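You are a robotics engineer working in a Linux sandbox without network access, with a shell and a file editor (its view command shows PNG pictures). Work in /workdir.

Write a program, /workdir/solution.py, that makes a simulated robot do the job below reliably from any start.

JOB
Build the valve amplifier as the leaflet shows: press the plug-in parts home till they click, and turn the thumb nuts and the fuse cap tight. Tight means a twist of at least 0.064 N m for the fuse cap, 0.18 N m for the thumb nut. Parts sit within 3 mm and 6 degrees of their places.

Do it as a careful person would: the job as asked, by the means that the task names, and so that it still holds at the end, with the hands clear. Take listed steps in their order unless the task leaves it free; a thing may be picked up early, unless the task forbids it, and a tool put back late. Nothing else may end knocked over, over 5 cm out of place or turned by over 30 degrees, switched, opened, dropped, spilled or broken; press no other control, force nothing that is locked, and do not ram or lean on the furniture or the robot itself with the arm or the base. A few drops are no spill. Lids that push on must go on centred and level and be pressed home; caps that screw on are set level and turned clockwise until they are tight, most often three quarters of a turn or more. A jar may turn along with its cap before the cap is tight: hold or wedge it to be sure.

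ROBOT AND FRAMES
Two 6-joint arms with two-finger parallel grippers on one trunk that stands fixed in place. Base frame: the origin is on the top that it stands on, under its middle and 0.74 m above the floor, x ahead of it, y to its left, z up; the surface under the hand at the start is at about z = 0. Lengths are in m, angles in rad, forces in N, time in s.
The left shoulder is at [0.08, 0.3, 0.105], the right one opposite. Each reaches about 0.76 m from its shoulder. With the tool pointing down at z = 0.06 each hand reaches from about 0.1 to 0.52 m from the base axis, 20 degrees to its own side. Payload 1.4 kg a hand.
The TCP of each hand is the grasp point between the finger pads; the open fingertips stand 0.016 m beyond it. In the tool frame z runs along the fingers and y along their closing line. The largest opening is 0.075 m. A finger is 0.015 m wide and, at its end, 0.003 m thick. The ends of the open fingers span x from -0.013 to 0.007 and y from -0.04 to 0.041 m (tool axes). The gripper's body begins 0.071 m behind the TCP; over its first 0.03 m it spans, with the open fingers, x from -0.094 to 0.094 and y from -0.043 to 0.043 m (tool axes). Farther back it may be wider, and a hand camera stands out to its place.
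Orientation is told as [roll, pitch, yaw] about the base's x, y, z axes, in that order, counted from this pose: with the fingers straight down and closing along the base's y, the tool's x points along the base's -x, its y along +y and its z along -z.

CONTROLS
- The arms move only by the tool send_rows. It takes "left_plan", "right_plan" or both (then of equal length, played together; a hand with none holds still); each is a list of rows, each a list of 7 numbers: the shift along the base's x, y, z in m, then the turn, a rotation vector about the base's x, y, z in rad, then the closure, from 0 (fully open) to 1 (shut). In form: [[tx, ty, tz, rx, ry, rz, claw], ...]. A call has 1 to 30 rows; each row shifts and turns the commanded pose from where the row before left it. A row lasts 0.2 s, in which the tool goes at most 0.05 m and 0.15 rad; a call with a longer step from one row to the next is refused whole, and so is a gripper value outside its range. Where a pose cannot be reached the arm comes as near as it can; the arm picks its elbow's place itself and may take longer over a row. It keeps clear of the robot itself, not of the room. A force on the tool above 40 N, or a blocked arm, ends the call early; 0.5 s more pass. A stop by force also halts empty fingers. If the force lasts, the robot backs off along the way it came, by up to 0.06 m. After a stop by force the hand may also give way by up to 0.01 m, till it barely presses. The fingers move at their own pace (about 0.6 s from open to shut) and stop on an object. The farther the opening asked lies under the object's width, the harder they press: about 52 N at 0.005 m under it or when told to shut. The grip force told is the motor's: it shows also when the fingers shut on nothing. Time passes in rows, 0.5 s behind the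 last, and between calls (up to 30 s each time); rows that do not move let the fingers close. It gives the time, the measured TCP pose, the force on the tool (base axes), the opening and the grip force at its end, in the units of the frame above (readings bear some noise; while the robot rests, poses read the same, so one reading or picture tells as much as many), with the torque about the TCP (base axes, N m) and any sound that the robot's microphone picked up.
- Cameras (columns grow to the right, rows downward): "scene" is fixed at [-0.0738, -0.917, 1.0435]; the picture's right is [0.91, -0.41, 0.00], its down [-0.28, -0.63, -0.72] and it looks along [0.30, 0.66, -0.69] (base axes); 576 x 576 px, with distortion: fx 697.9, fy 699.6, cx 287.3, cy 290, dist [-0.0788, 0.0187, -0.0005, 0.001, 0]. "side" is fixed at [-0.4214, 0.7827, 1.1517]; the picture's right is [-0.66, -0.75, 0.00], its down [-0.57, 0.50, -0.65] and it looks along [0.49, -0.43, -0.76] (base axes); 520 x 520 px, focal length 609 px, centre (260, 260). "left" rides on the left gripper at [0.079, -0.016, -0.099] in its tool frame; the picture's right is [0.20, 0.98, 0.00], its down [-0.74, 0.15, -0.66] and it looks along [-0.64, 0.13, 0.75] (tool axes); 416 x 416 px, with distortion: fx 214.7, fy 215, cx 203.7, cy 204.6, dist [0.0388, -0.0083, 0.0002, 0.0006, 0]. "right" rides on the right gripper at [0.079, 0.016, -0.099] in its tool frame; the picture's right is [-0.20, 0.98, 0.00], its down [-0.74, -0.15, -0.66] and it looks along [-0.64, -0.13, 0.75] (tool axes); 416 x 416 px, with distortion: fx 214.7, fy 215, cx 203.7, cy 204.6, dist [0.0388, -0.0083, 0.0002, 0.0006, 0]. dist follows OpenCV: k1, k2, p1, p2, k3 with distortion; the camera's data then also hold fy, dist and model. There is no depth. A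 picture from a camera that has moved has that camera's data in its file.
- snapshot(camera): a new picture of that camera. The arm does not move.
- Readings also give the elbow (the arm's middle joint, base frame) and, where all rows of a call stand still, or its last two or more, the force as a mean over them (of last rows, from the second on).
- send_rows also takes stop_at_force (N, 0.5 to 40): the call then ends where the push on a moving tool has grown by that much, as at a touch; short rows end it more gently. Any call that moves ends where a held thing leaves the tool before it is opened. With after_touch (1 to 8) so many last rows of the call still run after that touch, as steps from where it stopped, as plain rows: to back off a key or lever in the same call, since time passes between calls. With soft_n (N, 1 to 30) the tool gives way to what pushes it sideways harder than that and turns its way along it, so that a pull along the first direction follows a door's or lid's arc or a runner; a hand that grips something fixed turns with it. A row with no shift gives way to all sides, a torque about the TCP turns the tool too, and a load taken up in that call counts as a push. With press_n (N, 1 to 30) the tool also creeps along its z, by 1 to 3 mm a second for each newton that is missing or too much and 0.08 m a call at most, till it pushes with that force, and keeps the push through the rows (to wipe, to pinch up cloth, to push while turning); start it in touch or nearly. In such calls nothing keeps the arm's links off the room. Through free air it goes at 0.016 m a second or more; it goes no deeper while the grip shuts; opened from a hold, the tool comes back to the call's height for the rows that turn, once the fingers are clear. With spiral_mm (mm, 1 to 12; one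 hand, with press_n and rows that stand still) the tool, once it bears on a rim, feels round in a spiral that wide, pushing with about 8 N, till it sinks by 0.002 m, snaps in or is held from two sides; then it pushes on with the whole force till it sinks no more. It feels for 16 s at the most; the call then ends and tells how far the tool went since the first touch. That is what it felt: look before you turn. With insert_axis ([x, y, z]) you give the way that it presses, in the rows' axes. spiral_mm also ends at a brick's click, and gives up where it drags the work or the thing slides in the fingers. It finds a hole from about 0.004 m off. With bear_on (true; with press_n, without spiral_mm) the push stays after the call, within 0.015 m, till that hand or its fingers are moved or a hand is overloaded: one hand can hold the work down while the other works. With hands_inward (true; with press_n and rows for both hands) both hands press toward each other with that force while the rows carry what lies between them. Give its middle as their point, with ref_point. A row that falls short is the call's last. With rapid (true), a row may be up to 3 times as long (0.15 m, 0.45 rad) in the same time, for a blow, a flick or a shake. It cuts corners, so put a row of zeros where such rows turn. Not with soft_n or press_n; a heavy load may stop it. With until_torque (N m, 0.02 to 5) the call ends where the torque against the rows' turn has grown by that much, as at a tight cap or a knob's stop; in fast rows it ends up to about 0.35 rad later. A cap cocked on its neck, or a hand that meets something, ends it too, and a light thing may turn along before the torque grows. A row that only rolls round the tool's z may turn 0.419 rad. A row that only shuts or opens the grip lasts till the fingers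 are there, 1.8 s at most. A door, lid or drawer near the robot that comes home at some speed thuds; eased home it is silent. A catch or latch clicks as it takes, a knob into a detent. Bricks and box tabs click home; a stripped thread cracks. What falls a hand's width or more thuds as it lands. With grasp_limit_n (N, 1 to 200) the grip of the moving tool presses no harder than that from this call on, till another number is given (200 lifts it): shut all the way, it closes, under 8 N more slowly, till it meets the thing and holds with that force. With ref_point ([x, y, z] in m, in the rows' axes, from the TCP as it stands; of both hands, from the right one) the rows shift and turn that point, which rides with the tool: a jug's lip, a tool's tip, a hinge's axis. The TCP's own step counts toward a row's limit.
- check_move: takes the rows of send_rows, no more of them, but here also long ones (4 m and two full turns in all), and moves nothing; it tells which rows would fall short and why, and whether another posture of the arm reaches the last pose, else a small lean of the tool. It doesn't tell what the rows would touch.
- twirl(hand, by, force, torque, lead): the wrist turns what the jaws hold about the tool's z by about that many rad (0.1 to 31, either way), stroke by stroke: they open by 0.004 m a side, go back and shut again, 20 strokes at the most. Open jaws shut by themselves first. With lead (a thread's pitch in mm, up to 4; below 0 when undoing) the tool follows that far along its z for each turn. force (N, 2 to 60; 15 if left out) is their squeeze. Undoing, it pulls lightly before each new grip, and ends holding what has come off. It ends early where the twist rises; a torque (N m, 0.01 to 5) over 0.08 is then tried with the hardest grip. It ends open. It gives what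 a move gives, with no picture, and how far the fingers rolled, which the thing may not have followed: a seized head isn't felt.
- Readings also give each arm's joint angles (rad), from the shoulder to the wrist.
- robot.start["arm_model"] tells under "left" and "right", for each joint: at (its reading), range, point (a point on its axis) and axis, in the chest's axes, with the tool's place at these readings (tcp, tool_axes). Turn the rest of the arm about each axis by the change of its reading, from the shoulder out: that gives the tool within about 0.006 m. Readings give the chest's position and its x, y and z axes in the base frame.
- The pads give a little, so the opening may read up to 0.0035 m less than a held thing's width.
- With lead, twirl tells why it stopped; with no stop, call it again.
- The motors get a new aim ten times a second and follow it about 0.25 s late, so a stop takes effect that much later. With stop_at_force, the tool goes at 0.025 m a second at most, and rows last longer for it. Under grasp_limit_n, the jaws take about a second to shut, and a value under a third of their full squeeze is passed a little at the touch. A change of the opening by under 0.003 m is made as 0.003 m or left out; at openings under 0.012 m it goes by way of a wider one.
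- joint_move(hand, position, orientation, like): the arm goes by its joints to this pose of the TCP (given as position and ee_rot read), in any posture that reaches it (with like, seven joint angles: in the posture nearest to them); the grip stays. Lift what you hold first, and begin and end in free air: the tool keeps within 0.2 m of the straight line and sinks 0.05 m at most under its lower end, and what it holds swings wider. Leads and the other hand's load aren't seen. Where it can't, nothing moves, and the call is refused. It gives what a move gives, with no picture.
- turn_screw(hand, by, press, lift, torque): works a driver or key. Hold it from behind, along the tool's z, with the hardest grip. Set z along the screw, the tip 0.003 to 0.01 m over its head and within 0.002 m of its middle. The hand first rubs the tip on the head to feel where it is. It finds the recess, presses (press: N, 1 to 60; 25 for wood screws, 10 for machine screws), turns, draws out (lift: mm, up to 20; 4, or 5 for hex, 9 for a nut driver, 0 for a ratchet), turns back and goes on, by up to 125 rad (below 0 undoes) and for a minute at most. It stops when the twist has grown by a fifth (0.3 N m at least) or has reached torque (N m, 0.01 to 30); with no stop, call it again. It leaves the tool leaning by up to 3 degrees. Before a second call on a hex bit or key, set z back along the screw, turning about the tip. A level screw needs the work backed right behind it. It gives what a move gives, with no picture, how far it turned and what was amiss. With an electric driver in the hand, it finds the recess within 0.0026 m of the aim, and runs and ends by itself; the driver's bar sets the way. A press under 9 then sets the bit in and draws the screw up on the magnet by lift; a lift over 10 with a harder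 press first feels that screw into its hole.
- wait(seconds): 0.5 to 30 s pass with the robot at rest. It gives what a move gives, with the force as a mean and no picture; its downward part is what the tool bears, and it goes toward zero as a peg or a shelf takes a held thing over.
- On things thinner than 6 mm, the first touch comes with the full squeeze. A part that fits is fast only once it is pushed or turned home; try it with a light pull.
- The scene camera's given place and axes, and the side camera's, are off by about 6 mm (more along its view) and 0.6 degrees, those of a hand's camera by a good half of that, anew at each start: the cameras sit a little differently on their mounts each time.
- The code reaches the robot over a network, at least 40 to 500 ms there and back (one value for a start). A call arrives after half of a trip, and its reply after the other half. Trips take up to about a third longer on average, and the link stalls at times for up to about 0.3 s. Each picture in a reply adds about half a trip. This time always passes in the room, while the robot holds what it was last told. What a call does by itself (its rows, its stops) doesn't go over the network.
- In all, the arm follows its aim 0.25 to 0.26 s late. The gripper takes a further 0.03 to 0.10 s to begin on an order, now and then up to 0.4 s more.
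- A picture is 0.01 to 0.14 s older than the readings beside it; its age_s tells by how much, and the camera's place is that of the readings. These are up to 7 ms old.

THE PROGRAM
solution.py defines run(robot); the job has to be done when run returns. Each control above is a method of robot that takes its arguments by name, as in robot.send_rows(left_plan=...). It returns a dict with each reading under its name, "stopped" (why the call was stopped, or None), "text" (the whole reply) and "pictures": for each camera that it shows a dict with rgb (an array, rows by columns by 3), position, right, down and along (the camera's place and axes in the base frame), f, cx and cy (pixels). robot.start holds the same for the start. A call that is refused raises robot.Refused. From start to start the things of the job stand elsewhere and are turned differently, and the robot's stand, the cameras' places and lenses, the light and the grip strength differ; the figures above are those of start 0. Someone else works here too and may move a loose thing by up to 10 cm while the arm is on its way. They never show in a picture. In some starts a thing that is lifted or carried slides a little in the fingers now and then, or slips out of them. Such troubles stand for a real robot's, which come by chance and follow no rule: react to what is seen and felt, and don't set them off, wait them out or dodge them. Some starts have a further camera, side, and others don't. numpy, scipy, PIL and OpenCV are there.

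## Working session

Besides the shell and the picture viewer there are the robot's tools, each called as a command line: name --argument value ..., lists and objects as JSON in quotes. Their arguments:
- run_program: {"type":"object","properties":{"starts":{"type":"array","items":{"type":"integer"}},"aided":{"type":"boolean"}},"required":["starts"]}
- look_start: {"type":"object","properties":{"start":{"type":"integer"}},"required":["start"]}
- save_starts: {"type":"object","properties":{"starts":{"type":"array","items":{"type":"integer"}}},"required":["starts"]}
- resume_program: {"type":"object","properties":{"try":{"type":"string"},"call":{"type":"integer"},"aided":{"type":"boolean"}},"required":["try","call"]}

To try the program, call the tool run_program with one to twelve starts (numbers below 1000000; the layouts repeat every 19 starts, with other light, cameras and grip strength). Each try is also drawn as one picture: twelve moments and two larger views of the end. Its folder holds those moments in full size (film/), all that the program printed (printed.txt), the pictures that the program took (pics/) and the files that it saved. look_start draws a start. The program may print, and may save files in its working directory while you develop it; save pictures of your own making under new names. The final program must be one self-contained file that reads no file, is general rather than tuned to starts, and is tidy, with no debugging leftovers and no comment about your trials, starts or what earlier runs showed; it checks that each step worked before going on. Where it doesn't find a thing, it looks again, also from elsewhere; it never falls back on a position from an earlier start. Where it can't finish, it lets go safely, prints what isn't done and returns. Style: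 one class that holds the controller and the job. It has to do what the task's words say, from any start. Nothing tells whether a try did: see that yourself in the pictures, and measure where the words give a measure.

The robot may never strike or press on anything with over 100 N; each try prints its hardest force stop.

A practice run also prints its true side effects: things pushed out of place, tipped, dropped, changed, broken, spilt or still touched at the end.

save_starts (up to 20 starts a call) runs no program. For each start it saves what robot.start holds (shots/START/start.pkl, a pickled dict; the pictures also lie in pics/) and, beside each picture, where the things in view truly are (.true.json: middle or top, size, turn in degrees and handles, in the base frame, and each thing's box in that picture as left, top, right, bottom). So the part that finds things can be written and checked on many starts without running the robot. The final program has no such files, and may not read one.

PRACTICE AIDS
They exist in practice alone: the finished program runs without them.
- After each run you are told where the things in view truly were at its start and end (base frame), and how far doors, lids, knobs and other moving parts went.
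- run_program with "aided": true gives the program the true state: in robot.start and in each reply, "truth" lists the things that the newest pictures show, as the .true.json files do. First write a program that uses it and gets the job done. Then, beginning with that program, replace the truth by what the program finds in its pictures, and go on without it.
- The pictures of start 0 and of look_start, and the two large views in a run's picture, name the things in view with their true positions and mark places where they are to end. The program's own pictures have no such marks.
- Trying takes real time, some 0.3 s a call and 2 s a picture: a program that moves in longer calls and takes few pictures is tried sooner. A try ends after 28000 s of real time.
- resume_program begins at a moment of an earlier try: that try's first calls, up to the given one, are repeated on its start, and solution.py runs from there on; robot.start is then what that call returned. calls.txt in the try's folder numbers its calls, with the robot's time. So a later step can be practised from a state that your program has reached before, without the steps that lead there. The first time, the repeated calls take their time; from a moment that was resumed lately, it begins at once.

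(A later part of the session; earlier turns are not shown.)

```bash
cd /workdir; cat dev/mock.py dev/m1.py dev/m2.py dev/use.py dev/f3.py dev/f3.sh; ls runs | tail -30
```

```text
# runs solution.py's job on a kinematic stand-in; usage: mock.py [state.pkl]
import sys,os,pickle
os.makedirs('/tmp/mock',exist_ok=True); os.chdir('/tmp/mock')
exec(open(os.environ.get('SOL','/workdir/solution.py')).read())
class Mock:
    def __init__(s,start=16):
        d=pickle.load(open(f'/workdir/shots/{start}/start.pkl','rb')); s.pics=d['pictures']; s.b=None; s.t=0; s.rows=0
        s.q={h:np.array([0,.433,1.274,1.426,0,0.]) for h in HANDS}; s.cmd=dict(s.q); s.w={h:OPEN for h in HANDS}; s.start={**s.out(),'pictures':s.pics}
    def out(s,text=''):
        o=dict(stopped=None,text=text,t=s.t,pictures={},truth=None)
        for h,q in s.q.items():
            k=-SIDE[h]; T=link_frames(pose(None,ROOT[h]),q)[6]
            o.update({h+'_joint angles':[k*q[0],q[1],0,q[2],q[3],np.pi/2-k*q[4],k*q[5]],h+'_position':T[:3,3],h+'_ee_rot':Rotation.from_matrix(T[:3,:3]@DOWN[:3,:3].T).as_euler('xyz'),
                      h+'_width':s.w[h],h+'_contact_force':[0,0,0.],h+'_ft_torque':[0,0,0.],h+'_grip_force':0})
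        return o
    def send_rows(s,left_plan=None,right_plan=None,**kw):
        for h,rows in (('left',left_plan),('right',right_plan)):
            if not rows: continue
            assert len(rows)<=30; k=3 if kw.get('rapid') else 1
            T=link_frames(pose(None,ROOT[h]),s.cmd[h])[6]
            for r in rows:
                assert np.linalg.norm(r[:3])<=.05*k and np.linalg.norm(r[3:6])<=.15*k and 0<=r[6]<=1,r
                T=pose(from_twist([*r[3:6],0,0,0])[:3,:3]@T[:3,:3],T[:3,3]+r[:3]); q=joint_angles(pose(None,ROOT[h]),T)
                if joint_margin(q)<-.1 and os.environ.get('V'): print('MOCK out of range',h,q)
                if np.isnan(q).any(): continue
                s.cmd[h]=q; s.q[h]=np.clip(s.q[h],q-FRICTION,q+FRICTION)
            w=OPEN*(1-rows[-1][6]); s.t+=.2*len(rows)+.8
            if w<.001:
                if s.w[h]>.001 and not s.b.arms[h].load:
                    p=s.b.tool(h)[:3,3]; t=min([t for t in s.b.things if t.kind in PARTS],key=lambda t:gap_to_solids(p[None],0,solids_of([t]),1.)[0]); s.w[h]=PARTS[t.kind].width
                elif s.b.arms[h].load: s.w[h]=PARTS[s.b.arms[h].load.kind].width
            else: s.w[h]=w
        return s.out('heard: snap')
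    def snapshot(s,camera):
        o=s.out(); o['pictures']={camera:{**s.pics[camera],'rgb':s.pics[camera]['rgb']*0}}; return o
    def wait(s,seconds): return s.out()
def sync(m,b):
    for h,a in b.arms.items(): m.q[h]=a.motor.copy(); m.cmd[h]=a.aim.copy(); m.w[h]=a.width
if __name__=='__main__':
    m=Mock(); b=Dev(m); m.b=b; old=b.restore
    def restore(p): old(p); sync(m,b)
    b.restore=restore; guarded(b,job); print('sim time %.0f'%m.t)
# offline planning over layouts with the stand-in: m1.py layouts...
__name__='x'; exec(open('/workdir/dev/mock.py').read())
def fake(b):
    b.locate=lambda item,view:True; b.check_load=lambda h,v:0; b.sight=lambda h:0; b.look=lambda c:0
    def inspect(it): it.known_end=True
    b.inspect=inspect
    def feel_in(h,P): b.glide(h,b.aim_at(h,shift(z=PARTS[b.arms[h].load.kind].entry-.005)@P)); return True
    def slide_down(h,P): b.glide(h,b.aim_at(h,shift(z=PARTS[b.arms[h].load.kind].rest)@P)); return b.height(h)
    b.feel_in=feel_in; b.slide_down=slide_down
for L in map(int,sys.argv[1:]):
    m=Mock(); b=Dev(m); m.b=b; b.restore(f'/workdir/dev/states/{L}.pkl'); sync(m,b); fake(b); notes=[]; b.note=lambda *a:notes.append(a); t0=time.time(); out=[]
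    for kind,k in STEPS:
        P=b.chassis.T@shift(*PARTS[kind].places[k]); notes.clear(); s=''
        try:
            h=b.fetch(kind,P); it=b.arms[h].load; b.insert(h,P)
            if PARTS[kind].fix=='screw': p=b.plan_strokes(it,P); s=' %s%d@%d'%(p.hand[0],5*len(p.tools),round(math.asin(p.lean[2,0])/DEG))
        except Trouble as e:
            import traceback; s=' !!'+str(e)+str([f.name for f in traceback.extract_tb(e.__traceback__)][1:]); b.checkpoint(f'fail_{L}_{kind[:3]}{k}')
            for a in b.arms.values():
                if a.load: b.forget([a.load]); a.load=None
            b.things.append(thing(kind,shift(z=PARTS[kind].seat)@P)); b.things[-1].fitted=True
            for hh in HANDS: m.q[hh]=m.cmd[hh]=PARKED[hh].copy(); m.w[hh]=OPEN; b.arms[hh].claw=0; b.read(m.out()); b.arms[hh].aim=b.arms[hh].motor
        f=notes[0][2]; best=min(f.values(),key=lambda x:x[1]); r=[n[2] for n in notes if n[0]=='route']; rl=[n[2] for n in notes if n[0] in('relay','spot')]; br=[n[2] for n in notes if n[0]=='bring']
        if rl: out.append('R'*(len(rl)//2))
        if best[1]>2.5 or '!!' in s or (s and int(s[2:].split('@')[0])<100) or (r and r[-1][1]>4) or (br and br[0]>2): out.append(f" {kind}{k} fit{best[1]} route{r[-1][1] if r else ''} bring{br}{s};")
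    print(L,'%.0fs'%m.t,'cpu %.0f'%(time.time()-t0),''.join(out).replace('np.float64','').replace("'",''),flush=True)
__name__='x'; exec(open('/workdir/dev/mock.py').read())
exec(open('/workdir/dev/m1.py').read().split("exec(open('/workdir/dev/mock.py').read())")[1].split('for L in')[0])
L=int(sys.argv[1]); m=Mock(); b=Dev(m); m.b=b; b.restore(f'/workdir/dev/states/{L}.pkl'); sync(m,b); fake(b)
b.find_chassis=b.calibrate=b.survey=b.check_stock=lambda:0; b.F=np.eye(4); truth_of=lambda b,k,c:(0,0,0,0,0,0,0,0,[.06,.08])
guarded(b,job); print(m.t)
import sys,time,pickle,json,glob
exec(''.join(open(f).read() for f in sorted(glob.glob('/workdir/src/*.py'))))
np.set_printoptions(precision=1, suppress=True, linewidth=200)
def mm(T): return (np.asarray(T)[:3, 3] * 1e3).round(1)
def tw(T): d = to_twist(T); return np.r_[d[:3] / DEG, d[3:] * 1e3].round(1)
def dev(run): return pickle.load(open(glob.glob(f'/workdir/runs/{run}*/dev.pkl')[0],'rb'))
def view_of(d):
    n=len(d['rgb']); return Record(camera=d['camera'],image=cv2.GaussianBlur(d['rgb'].astype(np.float32),(0,0),.6),lens=Record(**d['lens']),T=d['T'],mask=np.unpackbits(d['mask']).reshape(n,n))
def things_of(d): return [thing(k,T) for k,T in d['things']]
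def sheet(ims,cols=4,name='/workdir/v/b.png'):
    ims=list(ims); cols=min(cols,len(ims))
    while len(ims)%cols: ims.append(ims[0]*0)
    cv2.imwrite(name,np.vstack([np.hstack(ims[i:i+cols]) for i in range(0,len(ims),cols)])[...,::-1])
def lab(im,t):
    im=np.ascontiguousarray(im); cv2.putText(im,str(t),(4,16),0,.5,(255,255,0),1); return im
def crop(d,at,half=50,size=400,things=(),gam=.8,text=None):
    """zoom on a world point, with the things' edges"""
    v=view_of(d); c=project(v.lens,apply(inverse(v.T),at)) if len(at)==3 else np.array(at,float); k=size/2/half
    M=np.array([[k,0,size/2-k*c[0]],[0,k,size/2-k*c[1]]]); im=cv2.warpAffine((255*(d['rgb']/255.)**gam).astype(np.uint8),M,(size,size),flags=cv2.INTER_CUBIC)
    for t in things:
        e=expected_edges(v,t,[o for o in things if o is not t])
        if e:
            for p in e.pixels@M[:,:2].T+M[:,2]: cv2.circle(im,(int(round(p[0])),int(round(p[1]))),1,(0,255,0),-1)
    return lab(im,text if text is not None else f"{d['n']} {d['tag']}")

def views(run,start=''):
    f=open(glob.glob(f'/workdir/runs/{run}_start{start or ("*" if start=="" else 0)}/views.pkl')[0],'rb'); out=[]
    while True:
        try: out.append(pickle.load(f))
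        except EOFError: return out
_v0=view_of
def view_of(d):
    v=_v0(d); v.mask[int(.69*len(v.mask)):]*=d['camera'] not in HANDS; v.mat=d['mat'] if 'mat' in d else mat_tint(v.image,v.mask,MAT); v.rgb=d['rgb']; return v
exec(open('/workdir/dev/xlib.py').read().split('def truth_of')[0]); 
def truth_parts(ch,start):
    b=Record(chassis=ch); P=truth_things(b,start%19)
    for t in P:
        if abs(t.T[2,2])<.5:
            c=centre(t); ax=t.T[:3,2]
            if 'valve' in t.kind: ax=-t.T[:3,1]
            if t.kind=='capacitor': ax=-ax
            t.T=along(ax,c,Z)@shift(*-t.shape.middle)
    return P
# replays the survey offline: f3.py run starts...
exec(open('/workdir/dev/use.py').read())
exec(open('/workdir/dev/devlib.py').read().replace("LOG = open('log.txt', 'w')","LOG=open('/dev/null','w')"))
import collections
def builder(run,s,name='cal'):
    b=Dev.__new__(Dev); b.arms={}; b.mats={}; b.random=np.random.default_rng(0); b.restore(f'/workdir/runs/{run}_start{s}/state_{name}.pkl')
    if run=='021':
        b.room.T=shift(y=[.135,.13,.125,.13,.23,-.27,-.175,-.265,.23,.23][s-19]); b.things.append(thing('stand',np.eye(4)))
    return b
def replay(run,s):
    b=builder(run,s); D=[d for d in views(run,s) if d['tag']=='survey']; V=[view_of(d) for d in D]; b.views_of=lambda *a:V; b.look_round=lambda *a:0; b.survey()
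    import os; os.makedirs('/workdir/dev/states',exist_ok=True); pickle.dump(b.state(),open(f'/workdir/dev/states/{s%19}.pkl','wb'))
    TP=truth_parts(b.chassis,s); c=collections.Counter(t.kind for t in b.loose()); bad=[]; off={k:c[k] for k in PARTS if c[k]!=len(PARTS[k].places)}
    for t in TP:
        it=min(b.loose(),key=lambda u:np.linalg.norm(centre(u)-centre(t))); d=np.linalg.norm(centre(it)-centre(t))
        a=angle_between(it.T[:3,2],t.T[:3,2])/DEG
        if it.kind!=t.kind or d>.008 or min(a,180-a)>10: bad.append((centre(t),f'{s} {t.kind}>{it.kind} {d*1e3:.0f} {a:.0f}'))
    for it in b.loose():
        if it.kind in off and off[it.kind]>{'nut':4}.get(it.kind,len(PARTS[it.kind].places)) and min(np.linalg.norm(centre(it)-centre(t)) for t in TP)>.015: bad.append((centre(it),f'{s} extra {it.kind} {getattr(it,"gain",0):.0f} {getattr(it,"density",0):.2f}'))
    print(s,off,[x[1] for x in bad],flush=True); ims=[]
    for at,text in bad:
        v=best_views(V,at)[0]; ims.append(crop(D[[id(x) for x in V].index(id(v))],at,55,260,[t for t in b.about(None) if np.linalg.norm(centre(t)-at)<.3],text=text))
    return ims
if __name__=='__main__':
    ims=[]
    for a in sys.argv[2:]: ims+=replay('021' if int(a)<29 else '022',int(a))
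    pickle.dump(ims,open(sys.argv[1],'wb'))
cd /workdir; A=(); B=(); i=0; for s in "$@"; do if (( i%2 )); then B+=($s); else A+=($s); fi; i=$((i+1)); done
python3 dev/f3.py /tmp/i1 "${A[@]}" > /tmp/o1 & python3 dev/f3.py /tmp/i2 "${B[@]}" > /tmp/o2; wait; cat /tmp/o1 /tmp/o2 | sed "s/'//g"
python3 -c "
exec(open('dev/use.py').read())
I=pickle.load(open('/tmp/i1','rb'))+pickle.load(open('/tmp/i2','rb'))
sheet(I or [np.zeros((50,50,3),np.uint8)],6)"
020_start16
021_start19
021_start20
021_start21
021_start22
021_start23
021_start24
021_start25
021_start26
021_start27
021_start28
022_start29
022_start30
022_start31
022_start32
022_start33
022_start34
022_start35
022_start36
022_start37
022_start43
022_start44
022_start45
023_start31
024_start11
024_start16
024_start30
024_start35
024_start49
024_start54
```

```bash
cd /workdir; cat src/30_vision.py src/35_find.py
```

```text
# ---------------------------------------------------------------- seeing


def lens_of(picture):
    f = np.array([picture["f"], picture.get("fy", picture["f"])], float)
    return Record(f=f, c=np.array([picture["cx"], picture["cy"]], float),
                  dist=np.array(picture.get("dist", [0] * 5), float))


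def given_pose(picture):
    u, _, v = np.linalg.svd(np.array([picture["right"], picture["down"], picture["along"]], float).T)
    return pose(u @ v, picture["position"])


def project(lens, points):
    """Pixels of points in the camera's frame."""
    n = np.clip(points[..., :2] / np.maximum(points[..., 2:], 1e-3), -1.5, 1.5)
    x, y, r2 = n[..., 0], n[..., 1], (n * n).sum(-1)
    k1, k2, p1, p2, k3 = lens.dist
    g = 1 + r2 * (k1 + r2 * (k2 + r2 * k3))
    return np.stack([x * g + 2 * p1 * x * y + p2 * (r2 + 2 * x * x),
                     y * g + p1 * (r2 + 2 * y * y) + 2 * p2 * x * y], -1) * lens.f + lens.c


def rays(lens, pixels):
    """Directions in the camera's frame, with z = 1."""
    K = np.array([[lens.f[0], 0, lens.c[0]], [0, lens.f[1], lens.c[1]], [0, 0, 1]])
    flat = cv2.undistortPoints(np.asarray(pixels, float).reshape(-1, 1, 2), K, lens.dist).reshape(-1, 2)
    return np.c_[flat, np.ones(len(flat))]


def sample(image, pixels):
    pixels = pixels.astype(np.float32)
    return cv2.remap(image, pixels[..., 0], pixels[..., 1], cv2.INTER_LINEAR, borderMode=cv2.BORDER_CONSTANT)


def free_of(lens, size, centres, radii):
    """Mask of the pixels that none of these balls, given in the camera's frame, hides."""
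    steps = np.arange(size // 4) * 4 + 1.5
    directions = unit(rays(lens, np.stack(np.meshgrid(steps, steps), -1))).astype(np.float32)
    distance = np.linalg.norm(centres, axis=1)
    ahead = (distance > 1.6 * radii) & (centres[:, 2] > 0)
    limit = np.sqrt(1 - (radii[ahead] / distance[ahead]) ** 2).astype(np.float32)
    hidden = (directions @ unit(centres[ahead]).T.astype(np.float32) > limit).any(1)
    mask = cv2.resize((~hidden).reshape(len(steps), -1).astype(np.float32), (size, size)) > .7
    return cv2.erode(mask.astype(np.uint8), np.ones((5, 5)), borderValue=0)


def seen_at(view, points):
    """Pixels of points, and whether they lie in the open part of the picture."""
    local = apply(inverse(view.T), points)
    pixels = project(view.lens, local)
    index = np.clip(pixels + .5, 0, len(view.mask) - 1).astype(int)
    return pixels, (local[..., 2] > .02) & (view.mask[index[..., 1], index[..., 0]] > 0)


def cast_shape(form, origin, d):
    """Where rays first meet a shape, and its colour there; all in the shape's frame."""
    d = np.where(abs(d) < 1e-9, 1e-9, d)
    x, y, inner, outer, z0, z1 = form.tubes.T
    ox, oy, dz = origin[0] - x, origin[1] - y, d[:, 2:]
    a = d[:, :1] ** 2 + d[:, 1:2] ** 2
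    nearest = -(ox * d[:, :1] + oy * d[:, 1:2]) / a
    miss = ox * ox + oy * oy - a * nearest ** 2
    end = (np.where(dz < 0, z1, z0) - origin[2]) / dz
    r2 = miss + a * (end - nearest) ** 2
    ends, walls = np.where((r2 < outer ** 2) & (r2 >= inner ** 2), end, np.inf), np.inf
    for r, way in ((outer, -1), (inner, 1)):
        t = nearest + way * np.sqrt(np.maximum(r * r - miss, 0) / a)
        z = origin[2] + t * dz
        walls = np.minimum(walls, np.where((miss < r * r) & (z > z0) & (z < z1), t, np.inf))
    t = (form.boxes - origin) / d[:, None, None]
    enter = t.min(2)
    first = np.where(enter.max(2) < t.max(2).min(2), enter.max(2), np.inf)
    flat = enter.argmax(2) == 2
    hits = np.hstack([ends, np.where(flat, first, np.inf), walls, np.where(flat, np.inf, first)])
    hits[hits <= 0] = np.inf
    return hits.min(1), np.vstack([form.colours[:, 0], form.colours[:, 1]])[hits.argmin(1)]


def cast(things, origin, d):
    """Depth and colour that rays meet among these things on the mat."""
    depth = np.where(d[:, 2] < 0, -origin[2] / np.minimum(d[:, 2], -1e-9), 9.)
    colour = np.tile(np.array(COLOURS["mat"][0], float), (len(d), 1))
    for item in things:
        to = centre(item) - origin
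        near = np.nonzero(to @ to - np.maximum(unit(d) @ to, 0) ** 2 < item.shape.half @ item.shape.half)[0]
        if len(near):
            t, tint = cast_shape(item.shape, apply(inverse(item.T), origin), d[near] @ item.T[:3, :3])
            closer = t < depth[near]
            depth[near[closer]], colour[near[closer]] = t[closer], tint[closer]
    return depth, colour


def edges_of(form, eye):
    """Points on a shape's rims, corners and outlines as seen from eye, and their directions."""
    points, directions = [], []

    def line(a, b):
        count = max(int(np.linalg.norm(b - a) / form.spacing), 1)
        points.append(a + np.outer((np.arange(count) + .5) / count, b - a))
        directions.append(np.tile(unit(b - a), (count, 1)))

    for x, y, inner, outer, z0, z1 in form.tubes:
        for r in (inner, outer) if inner else (outer,):
            a = np.linspace(0, 2 * np.pi, max(int(2 * np.pi * r / form.spacing), 8), endpoint=False)
            for z in (z0, z1):
                points.append(np.c_[x + r * np.cos(a), y + r * np.sin(a), z + 0 * a])
                directions.append(np.c_[-np.sin(a), np.cos(a), 0 * a])
        away = max(math.hypot(eye[0] - x, eye[1] - y), outer)
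        for s in BOTH:
            a = math.atan2(eye[1] - y, eye[0] - x) + s * math.acos(outer / away)
            line(*[np.array([x + outer * math.cos(a), y + outer * math.sin(a), z]) for z in (z0, z1)])
    for box in form.boxes:
        for axis, corner in itertools.product(range(3), itertools.product((0, 1), repeat=3)):
            if corner[axis] == 0 and (corner[2] or box[1, 2] - box[0, 2] > MM):
                a = box[corner, (0, 1, 2)]
                line(a, a + (box[1] - box[0]) * np.eye(3)[axis])
    return np.vstack(points), np.vstack(directions)


def expected_edges(view, item, others):
    """The edges of a thing that should show in a view, with the step in colour across each."""
    eye = view.T[:3, 3]
    points, directions = edges_of(item.shape, apply(inverse(item.T), eye))
    pixels, shown = seen_at(view, apply(item.T, points))
    points, directions, pixels = points[shown], directions[shown], pixels[shown]
    if not len(points):
        return None
    to_camera = inverse(view.T) @ item.T
    run = unit(project(view.lens, apply(to_camera, points + directions * 1e-4)) - pixels)
    across = np.c_[-run[:, 1], run[:, 0]]
    d = rays(view.lens, [pixels - across, pixels, pixels + across]) @ view.T[:3, :3].T
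    depth, colour = cast([item] + others, eye, d)
    step = colour.reshape(3, -1, 3)[2] - colour.reshape(3, -1, 3)[0]
    keep = (depth.reshape(3, -1)[1] > apply(to_camera, points)[:, 2] - 1.5 * MM) & (np.linalg.norm(step, axis=1) > 25)
    return Record(points=points[keep], pixels=pixels[keep], across=across[keep], step=step[keep]) if keep.any() else None


def find_edges(view, edges, reach):
    """For each expected edge, the best match within reach pixels across it, and its weight."""
    s = np.arange(-reach - 1, reach + 1.01, .5)
    profile = sample(view.image, edges.pixels[:, None] + s[:, None] * edges.across[:, None])
    change, s = profile[:, 2:] - profile[:, :-2], s[1:-1]
    g = np.einsum("nsk,nk->ns", change, unit(edges.step))
    g -= .5 * np.sqrt(np.maximum((change ** 2).sum(2) - g * g, 0))
    peak = (g[:, 1:-1] >= g[:, 2:]) & (g[:, 1:-1] > g[:, :-2])
    enough = .35 * np.linalg.norm(edges.step, axis=1)[:, None]
    score = np.where(peak, np.minimum(g[:, 1:-1], enough) * np.exp(-.5 * (s[1:-1] / reach) ** 2), 0)
    best, row = score.argmax(1) + 1, np.arange(len(g))
    before, at, after = g[row, best - 1], g[row, best], g[row, best + 1]
    offset = s[best] + .25 * (before - after) / np.minimum(before - 2 * at + after, -1e-6)
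    found = score.max(1) > 2.5
    return edges.pixels + np.where(found, offset, 0)[:, None] * edges.across, np.clip(at / 12, 0, 1) * found


def fit_edges(item, views, others, pivot, spread, reaches=(6, 4, 2, 2)):
    """Lays a thing's edges on those in the views. It may turn and shift by about spread in the frame pivot.

    Gives the thing's pose, that motion, what the edges tell about it, their number and the share that fits.
    """
    seat, motion = inverse(pivot) @ item.T, np.eye(4)
    prior = 1 / np.square(np.maximum(spread, 1e-7))
    told, share, count = np.zeros((6, 6)), 0, 0
    for reach in reaches:
        moved = Record(shape=item.shape, T=pivot @ motion @ seat)
        matches = [(view, edges, *find_edges(view, edges, reach)) for view in views
                   for edges in [expected_edges(view, moved, others)] if edges]
        for _ in range(3 if matches else 0):
            slopes, errors, weights = [], [], []
            for view, edges, pixels, weight in matches:
                to_camera = inverse(view.T) @ pivot
                points = apply(motion @ seat, edges.points)
                local = apply(to_camera, points)
                g = edges.across * view.lens.f / local[:, 2:]
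                g = np.c_[g, -(g * local[:, :2]).sum(1) / local[:, 2]] @ to_camera[:3, :3]
                slopes.append(np.c_[np.cross(points, g), g])
                errors.append(((pixels - project(view.lens, local)) * edges.across).sum(1))
                weights.append(weight)
            J, e, w = np.vstack(slopes), np.concatenate(errors), np.concatenate(weights)
            share, count = ((w > 0) & (abs(e) < .8)).mean(), len(e)
            w = w / (1 + (4 * e / reach) ** 2)
            told = J.T @ (J * w[:, None])
            motion = from_twist(np.linalg.solve(told + np.diag(prior), J.T @ (w * e) - prior * to_twist(motion))) @ motion
    return Record(T=pivot @ motion @ seat, motion=motion, told=told, share=share, count=count)


def search_edges(view, item, others, pivot, covariance, random):
    """A pose at which a thing's edges roughly meet the picture, among turns and shifts in the frame pivot."""
    T = item.T
    for blur in (5, 3.5, 2.5, 1.5):
        edges = expected_edges(view, Record(shape=item.shape, T=T), others)
        if not edges:
            break
        some = random.permutation(len(edges.points))[:300]
        points, across, step = apply(inverse(pivot) @ T, edges.points[some]), edges.across[some], edges.step[some]
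        tries = random.multivariate_normal(np.zeros(6), covariance, 1200)
        moved = points @ Rotation.from_rotvec(tries[:, :3]).as_matrix().transpose(0, 2, 1) + tries[:, None, 3:]
        pixels = project(view.lens, apply(inverse(view.T) @ pivot, moved))
        smooth = cv2.GaussianBlur(view.image, (0, 0), blur)
        change = sample(smooth, pixels + blur * across) - sample(smooth, pixels - blur * across)
        strength = np.clip((change * step).sum(-1) / (step * step).sum(-1), -.4, .4) * sample(view.mask, pixels)
        best = tries[np.argsort(-strength.mean(1))[:30]]
        T = pivot @ from_twist(best[:8].mean(0)) @ inverse(pivot) @ T
        covariance = np.cov(best.T)
    return T


def plane_grid(low, high, cell, z):
    """Points of a level grid; rows run along y and columns along x."""
    x, y = np.meshgrid(np.arange(low[0], high[0], cell), np.arange(low[1], high[1], cell))
    return np.stack([x, y, z + 0 * x], -1)


def chassis_guesses(view):
    """Likely poses of the chassis in a view from afar, by its pale plate, red rim and black transformer."""
    def features(rgb):
        level = np.log(rgb + 12.)
        return np.stack([level.mean(-1), 2 * (level[..., 0] - level[..., 1]), level[..., 1] - level[..., 2]], -1)

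    cell, half = 5 * MM, 44
    grid = plane_grid((-.1, -.65), (.75, .65), cell, PLATE * MM)
    pixels, shown = seen_at(view, grid)
    top = features(sample(view.image, pixels)).astype(np.float32)
    top = np.where(shown[..., None], np.clip(top - np.median(top[shown], 0), -1, 1), 0).astype(np.float32)
    patch = plane_grid((-half * cell,) * 2, ((half + .5) * cell,) * 2, cell, 0).reshape(-1, 3)
    eye = view.T[:3, 3] - (.32, 0, 0)
    found = []
    for yaw in np.arange(0, 360, 5) * DEG:
        _, colour = cast([thing("chassis", turn(Z, yaw))], eye, patch + PLATE * MM * Z - eye)
        model = (features(colour) - features(np.array(COLOURS["mat"][0]))).reshape(2 * half + 1, -1, 3)
        model = np.clip(model, -1, 1).astype(np.float32)
        score = cv2.matchTemplate(top, model - model.mean((0, 1)), cv2.TM_CCORR_NORMED)
        row, column = np.unravel_index(score.argmax(), score.shape)
        found.append((score.max(), *grid[row + half, column + half, :2], yaw))
    return [planar(*item[1:]) for item in sorted(found, reverse=True)[:4]]



# ---------------------------------------------------------------- telling things by their colours


def tints(rgb):
    """Brightness, redness against green, and greenness against blue, all on a log scale."""
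    level = np.log(np.asarray(rgb, np.float32) + 12)
    return np.stack([level.mean(-1), level[..., 0] - level[..., 1], level[..., 1] - level[..., 2]], -1)


MAT = tints(COLOURS["mat"][0])


def mat_tint(image, mask, before):
    """The mat's tint in this picture, or the one from before where too little of it shows."""
    values = tints(image[::4, ::4][mask[::4, ::4] > 0])
    values = values[(abs(values - MAT) < [.7, .2, .18]).all(1) & (values[:, 1:].sum(1) < -.05)]
    return np.median(values, 0) if len(values) > 300 else before


def tints_at(view, pixels):
    """Tints in a view, as they differ from the mat's; the glare on brass counts as brass."""
    rgb = sample(view.image, pixels)
    glare = (rgb[..., 1] > 200) & (rgb[..., 2] < .8 * rgb[..., 1])
    return np.where(glare[..., None], tints(COLOURS["gold"][0]) - MAT, tints(rgb) - view.mat)


def warmth(tint):
    return tint[..., 1] + tint[..., 2]


def unlike_mat(tint):
    return abs(warmth(tint) - .04) > .18


def misfit(tint, colour):
    """How unlikely a surface of this colour is to show this tint."""
    usual = tints(colour) - MAT
    spread = np.float32([.35, .06, .07]) + np.float32([0, .15, .12]) * abs(usual)
    return np.log1p((((tint - usual) / spread) ** 2).sum(-1) / 3) + np.log(spread).sum(-1) / 3


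def clarity(eyes, depth, spots):
    """How well things on these spots can be made out from these places, at these depths in the picture."""
    to = eyes - spots
    steep = to[..., 2] / np.linalg.norm(to, axis=-1)
    return np.minimum((.24 / np.maximum(depth, .1)) ** 2, 1) * np.minimum((steep / .75) ** 4, 1)


def clarity_in(view, spots):
    return seen_at(view, spots)[1] * clarity(view.T[:3, 3], apply(inverse(view.T), spots)[..., 2], spots)


def without(view, things):
    """The view with these things masked out."""
    size = len(view.mask)
    steps = np.arange(size // 4) * 4 + 1.5
    d = rays(view.lens, np.stack(np.meshgrid(steps, steps), -1)) @ view.T[:3, :3].T
    bare = (cast(things, view.T[:3, 3], d)[1] == COLOURS["mat"][0]).all(1).reshape(len(steps), -1)
    bare = cv2.resize(cv2.erode(bare.astype(np.uint8), np.ones((3, 3))), (size, size), interpolation=cv2.INTER_NEAREST)
    return Record(**{**vars(view), "mask": view.mask * bare})


def votes(views, grid, test):
    """By how much the views agree (1) or deny (-1) that the tint at each point passes a test; 0 where none sees it."""
    yes, total = 0, .02
    for view in views:
        weight = clarity_in(view, grid)
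        yes, total = yes + weight * (2 * test(tints_at(view, seen_at(view, grid)[0])) - 1), total + weight
    return (yes / total).astype(np.float32)


def best_rectangle(values, grid, size, yaws):
    """Where a rectangle covers the highest values with the lowest round it: how well it does, and its pose."""
    cell = grid[0, 1, 0] - grid[0, 0, 0]
    half = int((np.hypot(*size) / 2 + .02) / cell)
    values = cv2.copyMakeBorder(values, *[half] * 4, cv2.BORDER_CONSTANT)
    patch = plane_grid((-half * cell,) * 2, ((half + .5) * cell,) * 2, cell, 0)
    found = []
    for yaw in yaws:
        beyond = (abs(apply(turn(Z, -yaw), patch)[..., :2]) - np.array(size) / 2).max(-1)
        model = (beyond < 0) / (beyond < 0).sum() - (abs(beyond - .008) < .008) / (abs(beyond - .008) < .008).sum()
        score = cv2.matchTemplate(values, model.astype(np.float32), cv2.TM_CCORR) / 2
        found.append((score.max(), *grid.reshape(-1, 3)[score.argmax(), :2], yaw))
    return max(found)[0], planar(*max(found)[1:])


def match_colours(item, views, others, reach=0., swing=0., fine=90):
    """Slides a thing by up to reach, and turns it by up to swing, to where the views show its colours best.

    Gives that pose, the area (mm2) by which it explains them better than the other things do alone,
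    how much of that area falls on each mm2, and how much of it is in sight.
    """
    middle, radius = centre(item), np.linalg.norm(item.shape.half)
    steps = np.linspace(-reach, reach, 5) if reach else [0]
    motions = np.array([planar(x, y, yaw) for x in steps for y in steps for yaw in (np.linspace(-swing, swing, 3) if swing else [0])])
    motions = pose(None, middle) @ motions @ pose(None, -middle)
    gains, area, seen, total = np.zeros(len(motions)), 1e-9, 0., 1e-9
    for view in views:
        eye = view.T[:3, 3]
        step = np.sqrt(np.prod(np.sort(item.shape.half)[1:]) / fine)
        plane = plane_grid((-1.1 * radius,) * 2, (1.1 * radius,) * 2, step, 0).reshape(-1, 3)
        d = apply(along(middle - eye, middle), plane) - eye
        depth, colour = cast([item], eye, d)
        d, depth, colour = (values[(colour != COLOURS["mat"][0]).any(1)] for values in (d, depth, colour))
        behind, background = cast(others, eye, d)
        pixels, shown = seen_at(view, (eye + d * depth[:, None]) @ motions[:, :3, :3].transpose(0, 2, 1) + motions[:, None, :3, 3])
        shown &= depth < behind + .01
        if shown.any():
            tint = tints_at(view, pixels)
            weight = clarity(eye, apply(inverse(view.T), middle)[2], middle) + .02
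            gains += weight * (step / MM) ** 2 * (shown * (misfit(tint, background) - misfit(tint, colour))).sum(1)
            area += weight * (step / MM) ** 2 * shown.sum(1)
            seen, total = max(seen, shown.mean(1).max()), total + weight
    best = gains.argmax()
    return Record(T=motions[best] @ item.T, gain=gains[best] / total, density=(gains / area)[best], seen=seen)


def blobs(odd, grid):
    """The patches inside the grid that are marked as odd, the largest first: each with its own piece of the grid."""
    count, labels = cv2.connectedComponents(cv2.morphologyEx(odd.astype(np.uint8), cv2.MORPH_OPEN, np.ones((3, 3))))
    found = []
    for label in range(1, count):
        x, y, width, height = cv2.boundingRect((labels == label).astype(np.uint8))
        piece = np.s_[max(y - 5, 0):y + height + 5, max(x - 5, 0):x + width + 5]
        area = (labels == label).sum() * (grid[0, 1, 0] - grid[0, 0, 0]) ** 2
        if area > 2e-4 and 0 < x < odd.shape[1] - width and 0 < y < odd.shape[0] - height:
            found.append(Record(grid=grid[piece], cells=labels[piece] == label, area=area))
    return sorted(found, key=lambda blob: -blob.area)


def resting_poses(kind, blob):
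    """A round part on a blob, where there is room for it: standing, on its head, and lying either way."""
    radius, _, middle = SHAPES[kind].half
    values, poses = blob.cells.astype(np.float32), []
    score, T = best_rectangle(values, blob.grid, (1.7 * radius,) * 2, [0])
    if score > .17:
        poses += [T, T @ shift(z=2 * middle) @ turn(X, np.pi)]
    score, T = best_rectangle(values, blob.grid, (2 * middle, 2 * radius), np.arange(0, 180, 10) * DEG)
    if score > .17:
        poses += [along(way * T[:3, 0], T[:3, 3] + radius * Z, Z) @ shift(z=-middle) for way in BOTH]
    return poses


def best_views(views, at, count=3):
    return sorted(views, key=lambda view: -clarity_in(view, at + .02 * np.array([X, Y, -X, -Y])).sum())[:count]


def refine(item, views, others, reaches=(.004, .0012)):
    """Moves a thing to where its colours match best, and gives the match."""
    for reach in reaches:
        match = match_colours(item, views, others, reach, 20 * reach * lies(item))
        item.T = match.T
    return match


def identify(blob, kinds, views, others):
    """The part, in its pose, that best explains what the views show at a blob, with its rivals of other kinds; or None."""
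    views, solids, rough, fine = best_views(views, blob.grid[blob.cells].mean(0)), solids_of(others), [], []
    for kind in kinds:
        for T in resting_poses(kind, blob):
            item = thing(kind, T)
            odds = 1 if (lies(item) if item.shape.half[2] > .022 else T[2, 2] > .5) else .8
            match = match_colours(item, views, others, .007, .15 * lies(item), 25)
            rough.append((match.gain * odds, odds, thing(kind, match.T)))
    for _, odds, item in sorted(rough, key=lambda entry: -entry[0])[:5]:
        match, balls = refine(item, views, others), balls_of(item)
        if match.density > .75 and match.seen > .6 and match.gain > 400:
            overlaps = gap_to_solids(apply(item.T, balls[:, :3]), balls[:, 3], solids).min() < -.005
            item.gain, item.density = match.gain * odds * (1 - .2 * overlaps), match.density
            fine.append(item)
    fine.sort(key=lambda item: -item.gain)
    if fine:
        fine[0].rivals = fine[1:]
        return fine[0]
    return None


def turned_round(item):
    """A lying part with its ends exchanged."""
    return thing(item.kind, pose(None, centre(item)) @ turn(Z, np.pi) @ pose(None, -centre(item)) @ item.T)


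def top_look(kind, view, T):
    """How much the end of a valve or can, from which T's z points out, looks like its top: no pins, or a lid."""
    if kind == "can":
        a, r = np.meshgrid(np.arange(24) * np.pi / 12, np.array([1, 2.5, 4, 7.5, 9, 10]) * MM)
        face = tints_at(view, seen_at(view, apply(T, np.stack([r * np.cos(a), r * np.sin(a), 0 * a], -1)))[0])
        hole, lid = np.median(face.reshape(2, -1, 3), 1)
        return lid[0] - (hole[0] + warmth(lid)) / 2
    T = along(T[:3, 2], T[:3, 3], view.T[:3, 3] - T[:3, 3])
    strip = plane_grid((-8 * MM, -12 * MM), (8 * MM, 0), MM / 2, 0)[..., [2, 0, 1]]
    level = tints(sample(view.image, seen_at(view, apply(T, strip))[0]))[..., 0]
    lengthwise, crosswise = (abs(v[4:] - 2 * v[2:-2] + v[:-4]).mean() + 1e-4 for v in (level, level.T))
    return math.log(lengthwise / crosswise)


def ends_of(item):
    """The foot and the top of a round part, as poses whose z points out of it."""
    return item.T @ turn(X, np.pi), item.T @ shift(z=2 * item.shape.middle[2])


def right_way_round(item, views, others):
    """How strongly views of its foot and of its top say that a lying part points as noted; negative for the other way."""
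    if item.kind in ("can", "input valve", "output valve"):
        foot, top = (top_look(item.kind, view, T) for view, T in zip(views, ends_of(item)))
        return top - foot
    gains = [refine(either, views, others).gain for either in (item, turned_round(item))]
    return 3 * (gains[0] - gains[1]) / max(*gains, 500)


def table_middle(view):
    """The y of the table's middle, by the mat's colour in a view from afar."""
    grid = plane_grid((TABLE[0, 0], -1.05), (TABLE[1, 0], 1.05), .01, 0)
    pixels, shown = seen_at(view, grid)
    rows = (shown * (.8 - unlike_mat(tints_at(view, pixels)))).sum(1)
    return grid[np.convolve(rows, np.ones(round(200 * TABLE[1, 1])), "valid").argmax(), 0, 1] + TABLE[1, 1]
```

run_program --starts '[16,35,54,11,30,49]' --aided true

```text
start 16: the program ran to its end; ended at 518 s after 282 calls; force stops 0; side effects: none; picture: runs/025_start16/film.png
truly, at the start (base frame, m): amplifier chassis middle [0.32, -0.07, 0.055], turned -90.0 degrees; output transformer middle [0.49, -0.052, 0.021], turned 141.0 degrees; output transformer middle [0.357, -0.348, 0.021], turned -149.0 degrees; valve guard middle [0.299, -0.487, 0.017], turned -2.0 degrees; rectifier valve middle [0.563, 0.187, 0.015], turned 36.0 degrees; fuse cap middle [0.473, -0.336, 0.012], turned -5.0 degrees; input valve middle [0.286, 0.122, 0.011], turned -26.0 degrees; output valve middle [0.506, 0.06, 0.011], turned -174.0 degrees; screening can middle [0.085, 0.066, 0.013], turned 81.0 degrees; capacitor middle [0.547, 0.323, 0.018], turned 151.0 degrees; fluted knob middle [0.46, -0.554, 0.01], turned 18.0 degrees; thumb nut middle [0.436, -0.41, 0.007], turned -96.0 degrees; thumb nut middle [0.529, -0.34, 0.007], turned 152.0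 degrees; input valve middle [0.443, 0.329, 0.011], turned 43.0 degrees; output valve middle [0.163, 0.283, 0.011], turned 133.0 degrees; screening can middle [0.255, 0.249, 0.013], turned -44.0 degrees
truly, at the end (base frame, m): amplifier chassis middle [0.32, -0.07, 0.055], turned -90.0 degrees; output transformer middle [0.49, -0.052, 0.021], turned 141.0 degrees; output transformer middle [0.357, -0.348, 0.021], turned -149.0 degrees; valve guard middle [0.299, -0.487, 0.017], turned -2.0 degrees; rectifier valve middle [0.332, -0.07, 0.095], turned -100.0 degrees; fuse cap middle [0.332, 0.065, 0.076], turned -151.0 degrees; input valve middle [0.286, 0.121, 0.011], turned -27.0 degrees; output valve middle [0.506, 0.06, 0.011], turned -174.0 degrees; screening can middle [0.085, 0.066, 0.013], turned 81.0 degrees; capacitor middle [0.547, 0.323, 0.018], turned 151.0 degrees; fluted knob middle [0.46, -0.554, 0.01], turned 18.0 degrees; thumb nut middle [0.436, -0.41, 0.007], turned -96.0 degrees; thumb nut middle [0.529, -0.34, 0.007], turned 152.0 degrees; input valve middle [0.443, 0.329, 0.011], turned 43.0 degrees; output valve middle [0.163, 0.283, 0.011], turned 133.0 degrees; screening can middle [0.255, 0.249, 0.013], turned -44.0 degrees
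{}
wall 419 cpu 24 calls 282 pics 82

start 35: the program ran to its end; ended at 939 s after 463 calls; force stops 0; side effects: none; picture: runs/025_start35/film.png
truly, at the start (base frame, m): amplifier chassis middle [0.32, -0.07, 0.055], turned -90.0 degrees; output transformer middle [0.49, -0.052, 0.021], turned 141.0 degrees; output transformer middle [0.357, -0.348, 0.021], turned -149.0 degrees; valve guard middle [0.299, -0.487, 0.017], turned -2.0 degrees; rectifier valve middle [0.563, 0.187, 0.015], turned 36.0 degrees; fuse cap middle [0.473, -0.336, 0.012], turned -5.0 degrees; input valve middle [0.286, 0.122, 0.011], turned -26.0 degrees; output valve middle [0.506, 0.06, 0.011], turned -174.0 degrees; screening can middle [0.085, 0.066, 0.013], turned 81.0 degrees; capacitor middle [0.547, 0.323, 0.018], turned 151.0 degrees; fluted knob middle [0.46, -0.554, 0.01], turned 18.0 degrees; thumb nut middle [0.436, -0.41, 0.007], turned -96.0 degrees; thumb nut middle [0.529, -0.34, 0.007], turned 152.0 degrees; input valve middle [0.443, 0.329, 0.011], turned 43.0 degrees; output valve middle [0.163, 0.283, 0.011], turned 133.0 degrees; screening can middle [0.255, 0.249, 0.013], turned -44.0 degrees
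truly, at the end (base frame, m): amplifier chassis middle [0.32, -0.07, 0.055], turned -90.0 degrees; ceramic fuse middle [0.32, 0.18, 0.024], turned -90.0 degrees; output transformer middle [0.49, -0.052, 0.021], turned 141.0 degrees; output transformer middle [0.395, -0.188, 0.073], turned 121.0 degrees; valve guard middle [0.276, -0.069, 0.091], turned 90.0 degrees; rectifier valve middle [0.563, 0.187, 0.015], turned 36.0 degrees; fuse cap middle [0.473, -0.336, 0.012], turned -5.0 degrees; input valve middle [0.286, 0.122, 0.011], turned -26.0 degrees; output valve middle [0.506, 0.06, 0.011], turned -174.0 degrees; screening can middle [0.085, 0.066, 0.013], turned 81.0 degrees; capacitor middle [0.547, 0.323, 0.018], turned 151.0 degrees; fluted knob middle [0.46, -0.554, 0.01], turned 18.0 degrees; thumb nut middle [0.395, -0.188, 0.101], turned 138.0 degrees; thumb nut middle [0.529, -0.34, 0.007], turned 152.0 degrees; input valve middle [0.443, 0.329, 0.011], turned 43.0 degrees; output valve middle [0.163, 0.283, 0.011], turned 133.0 degrees
{}
wall 837 cpu 25 calls 463 pics 95

start 54: the program ran to its end; ended at 319 s after 161 calls; force stops 0; side effects: none; picture: runs/025_start54/film.png
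truly, at the start (base frame, m): amplifier chassis middle [0.32, -0.07, 0.055], turned -90.0 degrees; output transformer middle [0.49, -0.052, 0.021], turned 141.0 degrees; output transformer middle [0.357, -0.348, 0.021], turned -149.0 degrees; valve guard middle [0.299, -0.487, 0.017], turned -2.0 degrees; rectifier valve middle [0.563, 0.187, 0.015], turned 36.0 degrees; fuse cap middle [0.473, -0.336, 0.012], turned -5.0 degrees; input valve middle [0.286, 0.122, 0.011], turned -26.0 degrees; output valve middle [0.506, 0.06, 0.011], turned -174.0 degrees; screening can middle [0.085, 0.066, 0.013], turned 81.0 degrees; capacitor middle [0.547, 0.323, 0.018], turned 151.0 degrees; fluted knob middle [0.46, -0.554, 0.01], turned 18.0 degrees; thumb nut middle [0.436, -0.41, 0.007], turned -96.0 degrees; thumb nut middle [0.529, -0.34, 0.007], turned 152.0 degrees; input valve middle [0.443, 0.329, 0.011], turned 43.0 degrees; output valve middle [0.163, 0.283, 0.011], turned 133.0 degrees; screening can middle [0.255, 0.249, 0.013], turned -44.0 degrees
truly, at the end (base frame, m): amplifier chassis middle [0.32, -0.07, 0.055], turned -90.0 degrees; ceramic fuse middle [0.32, 0.18, 0.024], turned -90.0 degrees; output transformer middle [0.49, -0.052, 0.021], turned 141.0 degrees; output transformer middle [0.357, -0.348, 0.021], turned -149.0 degrees; valve guard middle [0.299, -0.487, 0.017], turned -2.0 degrees; rectifier valve middle [0.563, 0.187, 0.015], turned 36.0 degrees; fuse cap middle [0.473, -0.336, 0.012], turned -5.0 degrees; input valve middle [0.275, -0.099, 0.08], turned 49.0 degrees; output valve middle [0.506, 0.06, 0.011], turned -174.0 degrees; screening can middle [0.085, 0.066, 0.013], turned 81.0 degrees; capacitor middle [0.547, 0.323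, 0.018], turned 151.0 degrees; fluted knob middle [0.46, -0.554, 0.01], turned 18.0 degrees; thumb nut middle [0.436, -0.41, 0.007], turned -96.0 degrees; thumb nut middle [0.529, -0.34, 0.007], turned 152.0 degrees; input valve middle [0.443, 0.329, 0.011], turned 43.0 degrees; output valve middle [0.163, 0.283, 0.011], turned 133.0 degrees
{}
output valve 1 the right arm was stopped: stopped in row 22 (left hand): the arm was blocked (arm near the other arm); the commanded pose is now the measured one
Traceback (most recent call last):
  File "solution.py", line 1960, in guarded
    try: f(b)
         ~^^^
  File "solution.py", line 2093, in job
    for s in [[('input valve',0),('output valve',1),('can',0),('capacitor',0)],[('fuse',0),('fuse cap',0),('rectifier',0)],[('transformer',0),('nut',0),('guard',0),('nut',2)]][start_no()%3]: step(b,*s)
                                                                                                                                                                                               ~~~~^^^^^^
  File "solution.py", line 2085, in step
    try: b.do_step(kind,k)
         ~~~~~~~~~^^^^^^^^
  File "solution.py", line 1898, in do_step
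    hand = self.fetch(kind, place)
  File "solution.py", line 1687, in fetch
    self.pick_up(item, plan)
    ~~~~~~~~~~~~^^^^^^^^^^^^
  File "solution.py", line 1550, in pick_up
    if not self.locate(item, self.look_from(hand, self.reach(hand, item.T @ plan.held @ shift(z=-.045)), .012)):
                             ~~~~~~~~~~~~~~^^^^^^^^^^^^^^^^^^^^^^^^^^^^^^^^^^^^^^^^^^^^^^^^^^^^^^^^^^^^^^^^^^^
  File "solution.py", line 1225, in look_from
    self.travel(hand, posture, margin, rest=2)
    ~~~~~~~~~~~^^^^^^^^^^^^^^^^^^^^^^^^^^^^^^^
  File "solution.py", line 1172, in travel
    raise Trouble(f"the {hand} arm was stopped: {self.reply['stopped']}")
<run_path>.Trouble: the right arm was stopped: stopped in row 22 (left hand): the arm was blocked (arm near the other arm); the commanded pose is now the measured one
wall 258 cpu 23 calls 161 pics 66

start 11: the program ran to its end; ended at 863 s after 420 calls; force stops 0; side effects: none; picture: runs/025_start11/film.png
truly, at the start (base frame, m): amplifier chassis middle [0.32, -0.17, 0.055], turned -90.0 degrees; output transformer middle [0.495, -0.313, 0.021], turned -116.0 degrees; output transformer middle [0.498, -0.471, 0.021], turned 79.0 degrees; valve guard middle [0.362, -0.61, 0.017], turned 0.0 degrees; rectifier valve middle [0.575, 0.074, 0.015], turned -117.0 degrees; fuse cap middle [0.163, -0.339, 0.012], turned -119.0 degrees; input valve middle [0.142, 0.279, 0.011], turned -14.0 degrees; output valve middle [0.476, 0.159, 0.011], turned -135.0 degrees; screening can middle [0.124, 0.024, 0.013], turned 107.0 degrees; capacitor middle [0.567, 0.144, 0.018], turned 153.0 degrees; fluted knob middle [0.355, -0.383, 0.01], turned -49.0 degrees; thumb nut middle [0.481, -0.098,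 0.007], turned 152.0 degrees; thumb nut middle [0.284, -0.426, 0.007], turned 130.0 degrees; input valve middle [0.141, -0.086, 0.011], turned 93.0 degrees; output valve middle [0.475, 0.296, 0.011], turned 180.0 degrees; screening can middle [0.394, 0.267, 0.013], turned -53.0 degrees
truly, at the end (base frame, m): amplifier chassis middle [0.32, -0.17, 0.055], turned -90.0 degrees; output transformer middle [0.396, -0.289, 0.073], turned -134.0 degrees; output transformer middle [0.498, -0.471, 0.021], turned 79.0 degrees; valve guard middle [0.276, -0.171, 0.091], turned 90.0 degrees; rectifier valve middle [0.575, 0.074, 0.015], turned -117.0 degrees; fuse cap middle [0.163, -0.339, 0.012], turned -119.0 degrees; input valve middle [0.142, 0.279, 0.011], turned -14.0 degrees; output valve middle [0.476, 0.159, 0.011], turned -135.0 degrees; screening can middle [0.124, 0.024, 0.013], turned 107.0 degrees; capacitor middle [0.567, 0.144, 0.018], turned 153.0 degrees; fluted knob middle [0.355, -0.383, 0.01], turned -49.0 degrees; thumb nut middle [0.481, -0.098, 0.007], turned 152.0 degrees; thumb nut middle [0.395, -0.288, 0.101], turned 7.0 degrees; input valve middle [0.141, -0.086, 0.011], turned 93.0 degrees; output valve middle [0.475, 0.296, 0.011], turned 180.0 degrees; screening can middle [0.394, 0.267, 0.013], turned -53.0 degrees
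{}
wall 741 cpu 28 calls 420 pics 95

start 30: the program ran to its end; ended at 541 s after 317 calls; force stops 0; side effects: none; picture: runs/025_start30/film.png
truly, at the start (base frame, m): amplifier chassis middle [0.32, -0.17, 0.055], turned -90.0 degrees; output transformer middle [0.495, -0.313, 0.021], turned -116.0 degrees; output transformer middle [0.498, -0.471, 0.021], turned 79.0 degrees; valve guard middle [0.362, -0.61, 0.017], turned 0.0 degrees; rectifier valve middle [0.575, 0.074, 0.015], turned -117.0 degrees; fuse cap middle [0.163, -0.339, 0.012], turned -119.0 degrees; input valve middle [0.142, 0.279, 0.011], turned -14.0 degrees; output valve middle [0.476, 0.159, 0.011], turned -135.0 degrees; screening can middle [0.124, 0.024, 0.013], turned 107.0 degrees; capacitor middle [0.567, 0.144, 0.018], turned 153.0 degrees; fluted knob middle [0.355, -0.383, 0.01], turned -49.0 degrees; thumb nut middle [0.481, -0.098, 0.007], turned 152.0 degrees; thumb nut middle [0.284, -0.426, 0.007], turned 130.0 degrees; input valve middle [0.141, -0.086, 0.011], turned 93.0 degrees; output valve middle [0.475, 0.296, 0.011], turned 180.0 degrees; screening can middle [0.394, 0.267, 0.013], turned -53.0 degrees
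truly, at the end (base frame, m): amplifier chassis middle [0.32, -0.17, 0.055], turned -90.0 degrees; ceramic fuse middle [0.309, 0.059, 0.024], turned -88.0 degrees; output transformer middle [0.495, -0.313, 0.021], turned -116.0 degrees; output transformer middle [0.498, -0.471, 0.021], turned 79.0 degrees; valve guard middle [0.362, -0.61, 0.017], turned 0.0 degrees; rectifier valve middle [0.575, 0.074, 0.015], turned -117.0 degrees; fuse cap middle [0.163, -0.339, 0.012], turned -119.0 degrees; input valve middle [0.142, 0.279, 0.011], turned -14.0 degrees; output valve middle [0.476, 0.159, 0.011], turned -135.0 degrees; screening can middle [0.275, -0.199, 0.084], turned 113.0 degrees; capacitor middle [0.567, 0.144, 0.018], turned 153.0 degrees; fluted knob middle [0.355, -0.383, 0.01], turned -49.0 degrees; thumb nut middle [0.481, -0.098, 0.007], turned 152.0 degrees; thumb nut middle [0.284, -0.426, 0.007], turned 130.0 degrees; input valve middle [0.275, -0.199, 0.08], turned 27.0 degrees; output valve middle [0.275, -0.082, 0.092], turned 47.0 degrees
{}
wall 454 cpu 29 calls 317 pics 105

start 49: the program ran to its end; ended at 641 s after 308 calls; force stops 0; side effects: none; picture: runs/025_start49/film.png
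truly, at the start (base frame, m): amplifier chassis middle [0.32, -0.17, 0.055], turned -90.0 degrees; output transformer middle [0.495, -0.313, 0.021], turned -116.0 degrees; output transformer middle [0.498, -0.471, 0.021], turned 79.0 degrees; valve guard middle [0.362, -0.61, 0.017], turned 0.0 degrees; rectifier valve middle [0.575, 0.074, 0.015], turned -117.0 degrees; fuse cap middle [0.163, -0.339, 0.012], turned -119.0 degrees; input valve middle [0.142, 0.279, 0.011], turned -14.0 degrees; output valve middle [0.476, 0.159, 0.011], turned -135.0 degrees; screening can middle [0.124, 0.024, 0.013], turned 107.0 degrees; capacitor middle [0.567, 0.144, 0.018], turned 153.0 degrees; fluted knob middle [0.355, -0.383, 0.01], turned -49.0 degrees; thumb nut middle [0.481, -0.098, 0.007], turned 152.0 degrees; thumb nut middle [0.284, -0.426, 0.007], turned 130.0 degrees; input valve middle [0.141, -0.086, 0.011], turned 93.0 degrees; output valve middle [0.475, 0.296, 0.011], turned 180.0 degrees; screening can middle [0.394, 0.267, 0.013], turned -53.0 degrees
truly, at the end (base frame, m): amplifier chassis middle [0.32, -0.17, 0.055], turned -90.0 degrees; output transformer middle [0.495, -0.313, 0.021], turned -116.0 degrees; output transformer middle [0.498, -0.471, 0.021], turned 79.0 degrees; valve guard middle [0.362, -0.61, 0.017], turned 0.0 degrees; rectifier valve middle [0.332, -0.17, 0.095], turned 127.0 degrees; fuse cap middle [0.332, -0.035, 0.076], turned -108.0 degrees; input valve middle [0.142, 0.279, 0.011], turned -14.0 degrees; output valve middle [0.476, 0.159, 0.011], turned -135.0 degrees; screening can middle [0.124, 0.024, 0.013], turned 107.0 degrees; capacitor middle [0.567, 0.144, 0.018], turned 153.0 degrees; fluted knob middle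 [0.355, -0.383, 0.01], turned -49.0 degrees; thumb nut middle [0.481, -0.098, 0.007], turned 152.0 degrees; thumb nut middle [0.284, -0.426, 0.007], turned 130.0 degrees; input valve middle [0.141, -0.086, 0.011], turned 93.0 degrees; output valve middle [0.475, 0.296, 0.011], turned 180.0 degrees; screening can middle [0.394, 0.267, 0.013], turned -53.0 degrees
{}
rectifier 0 the rectifier is not where it was
wall 480 cpu 29 calls 308 pics 92
```

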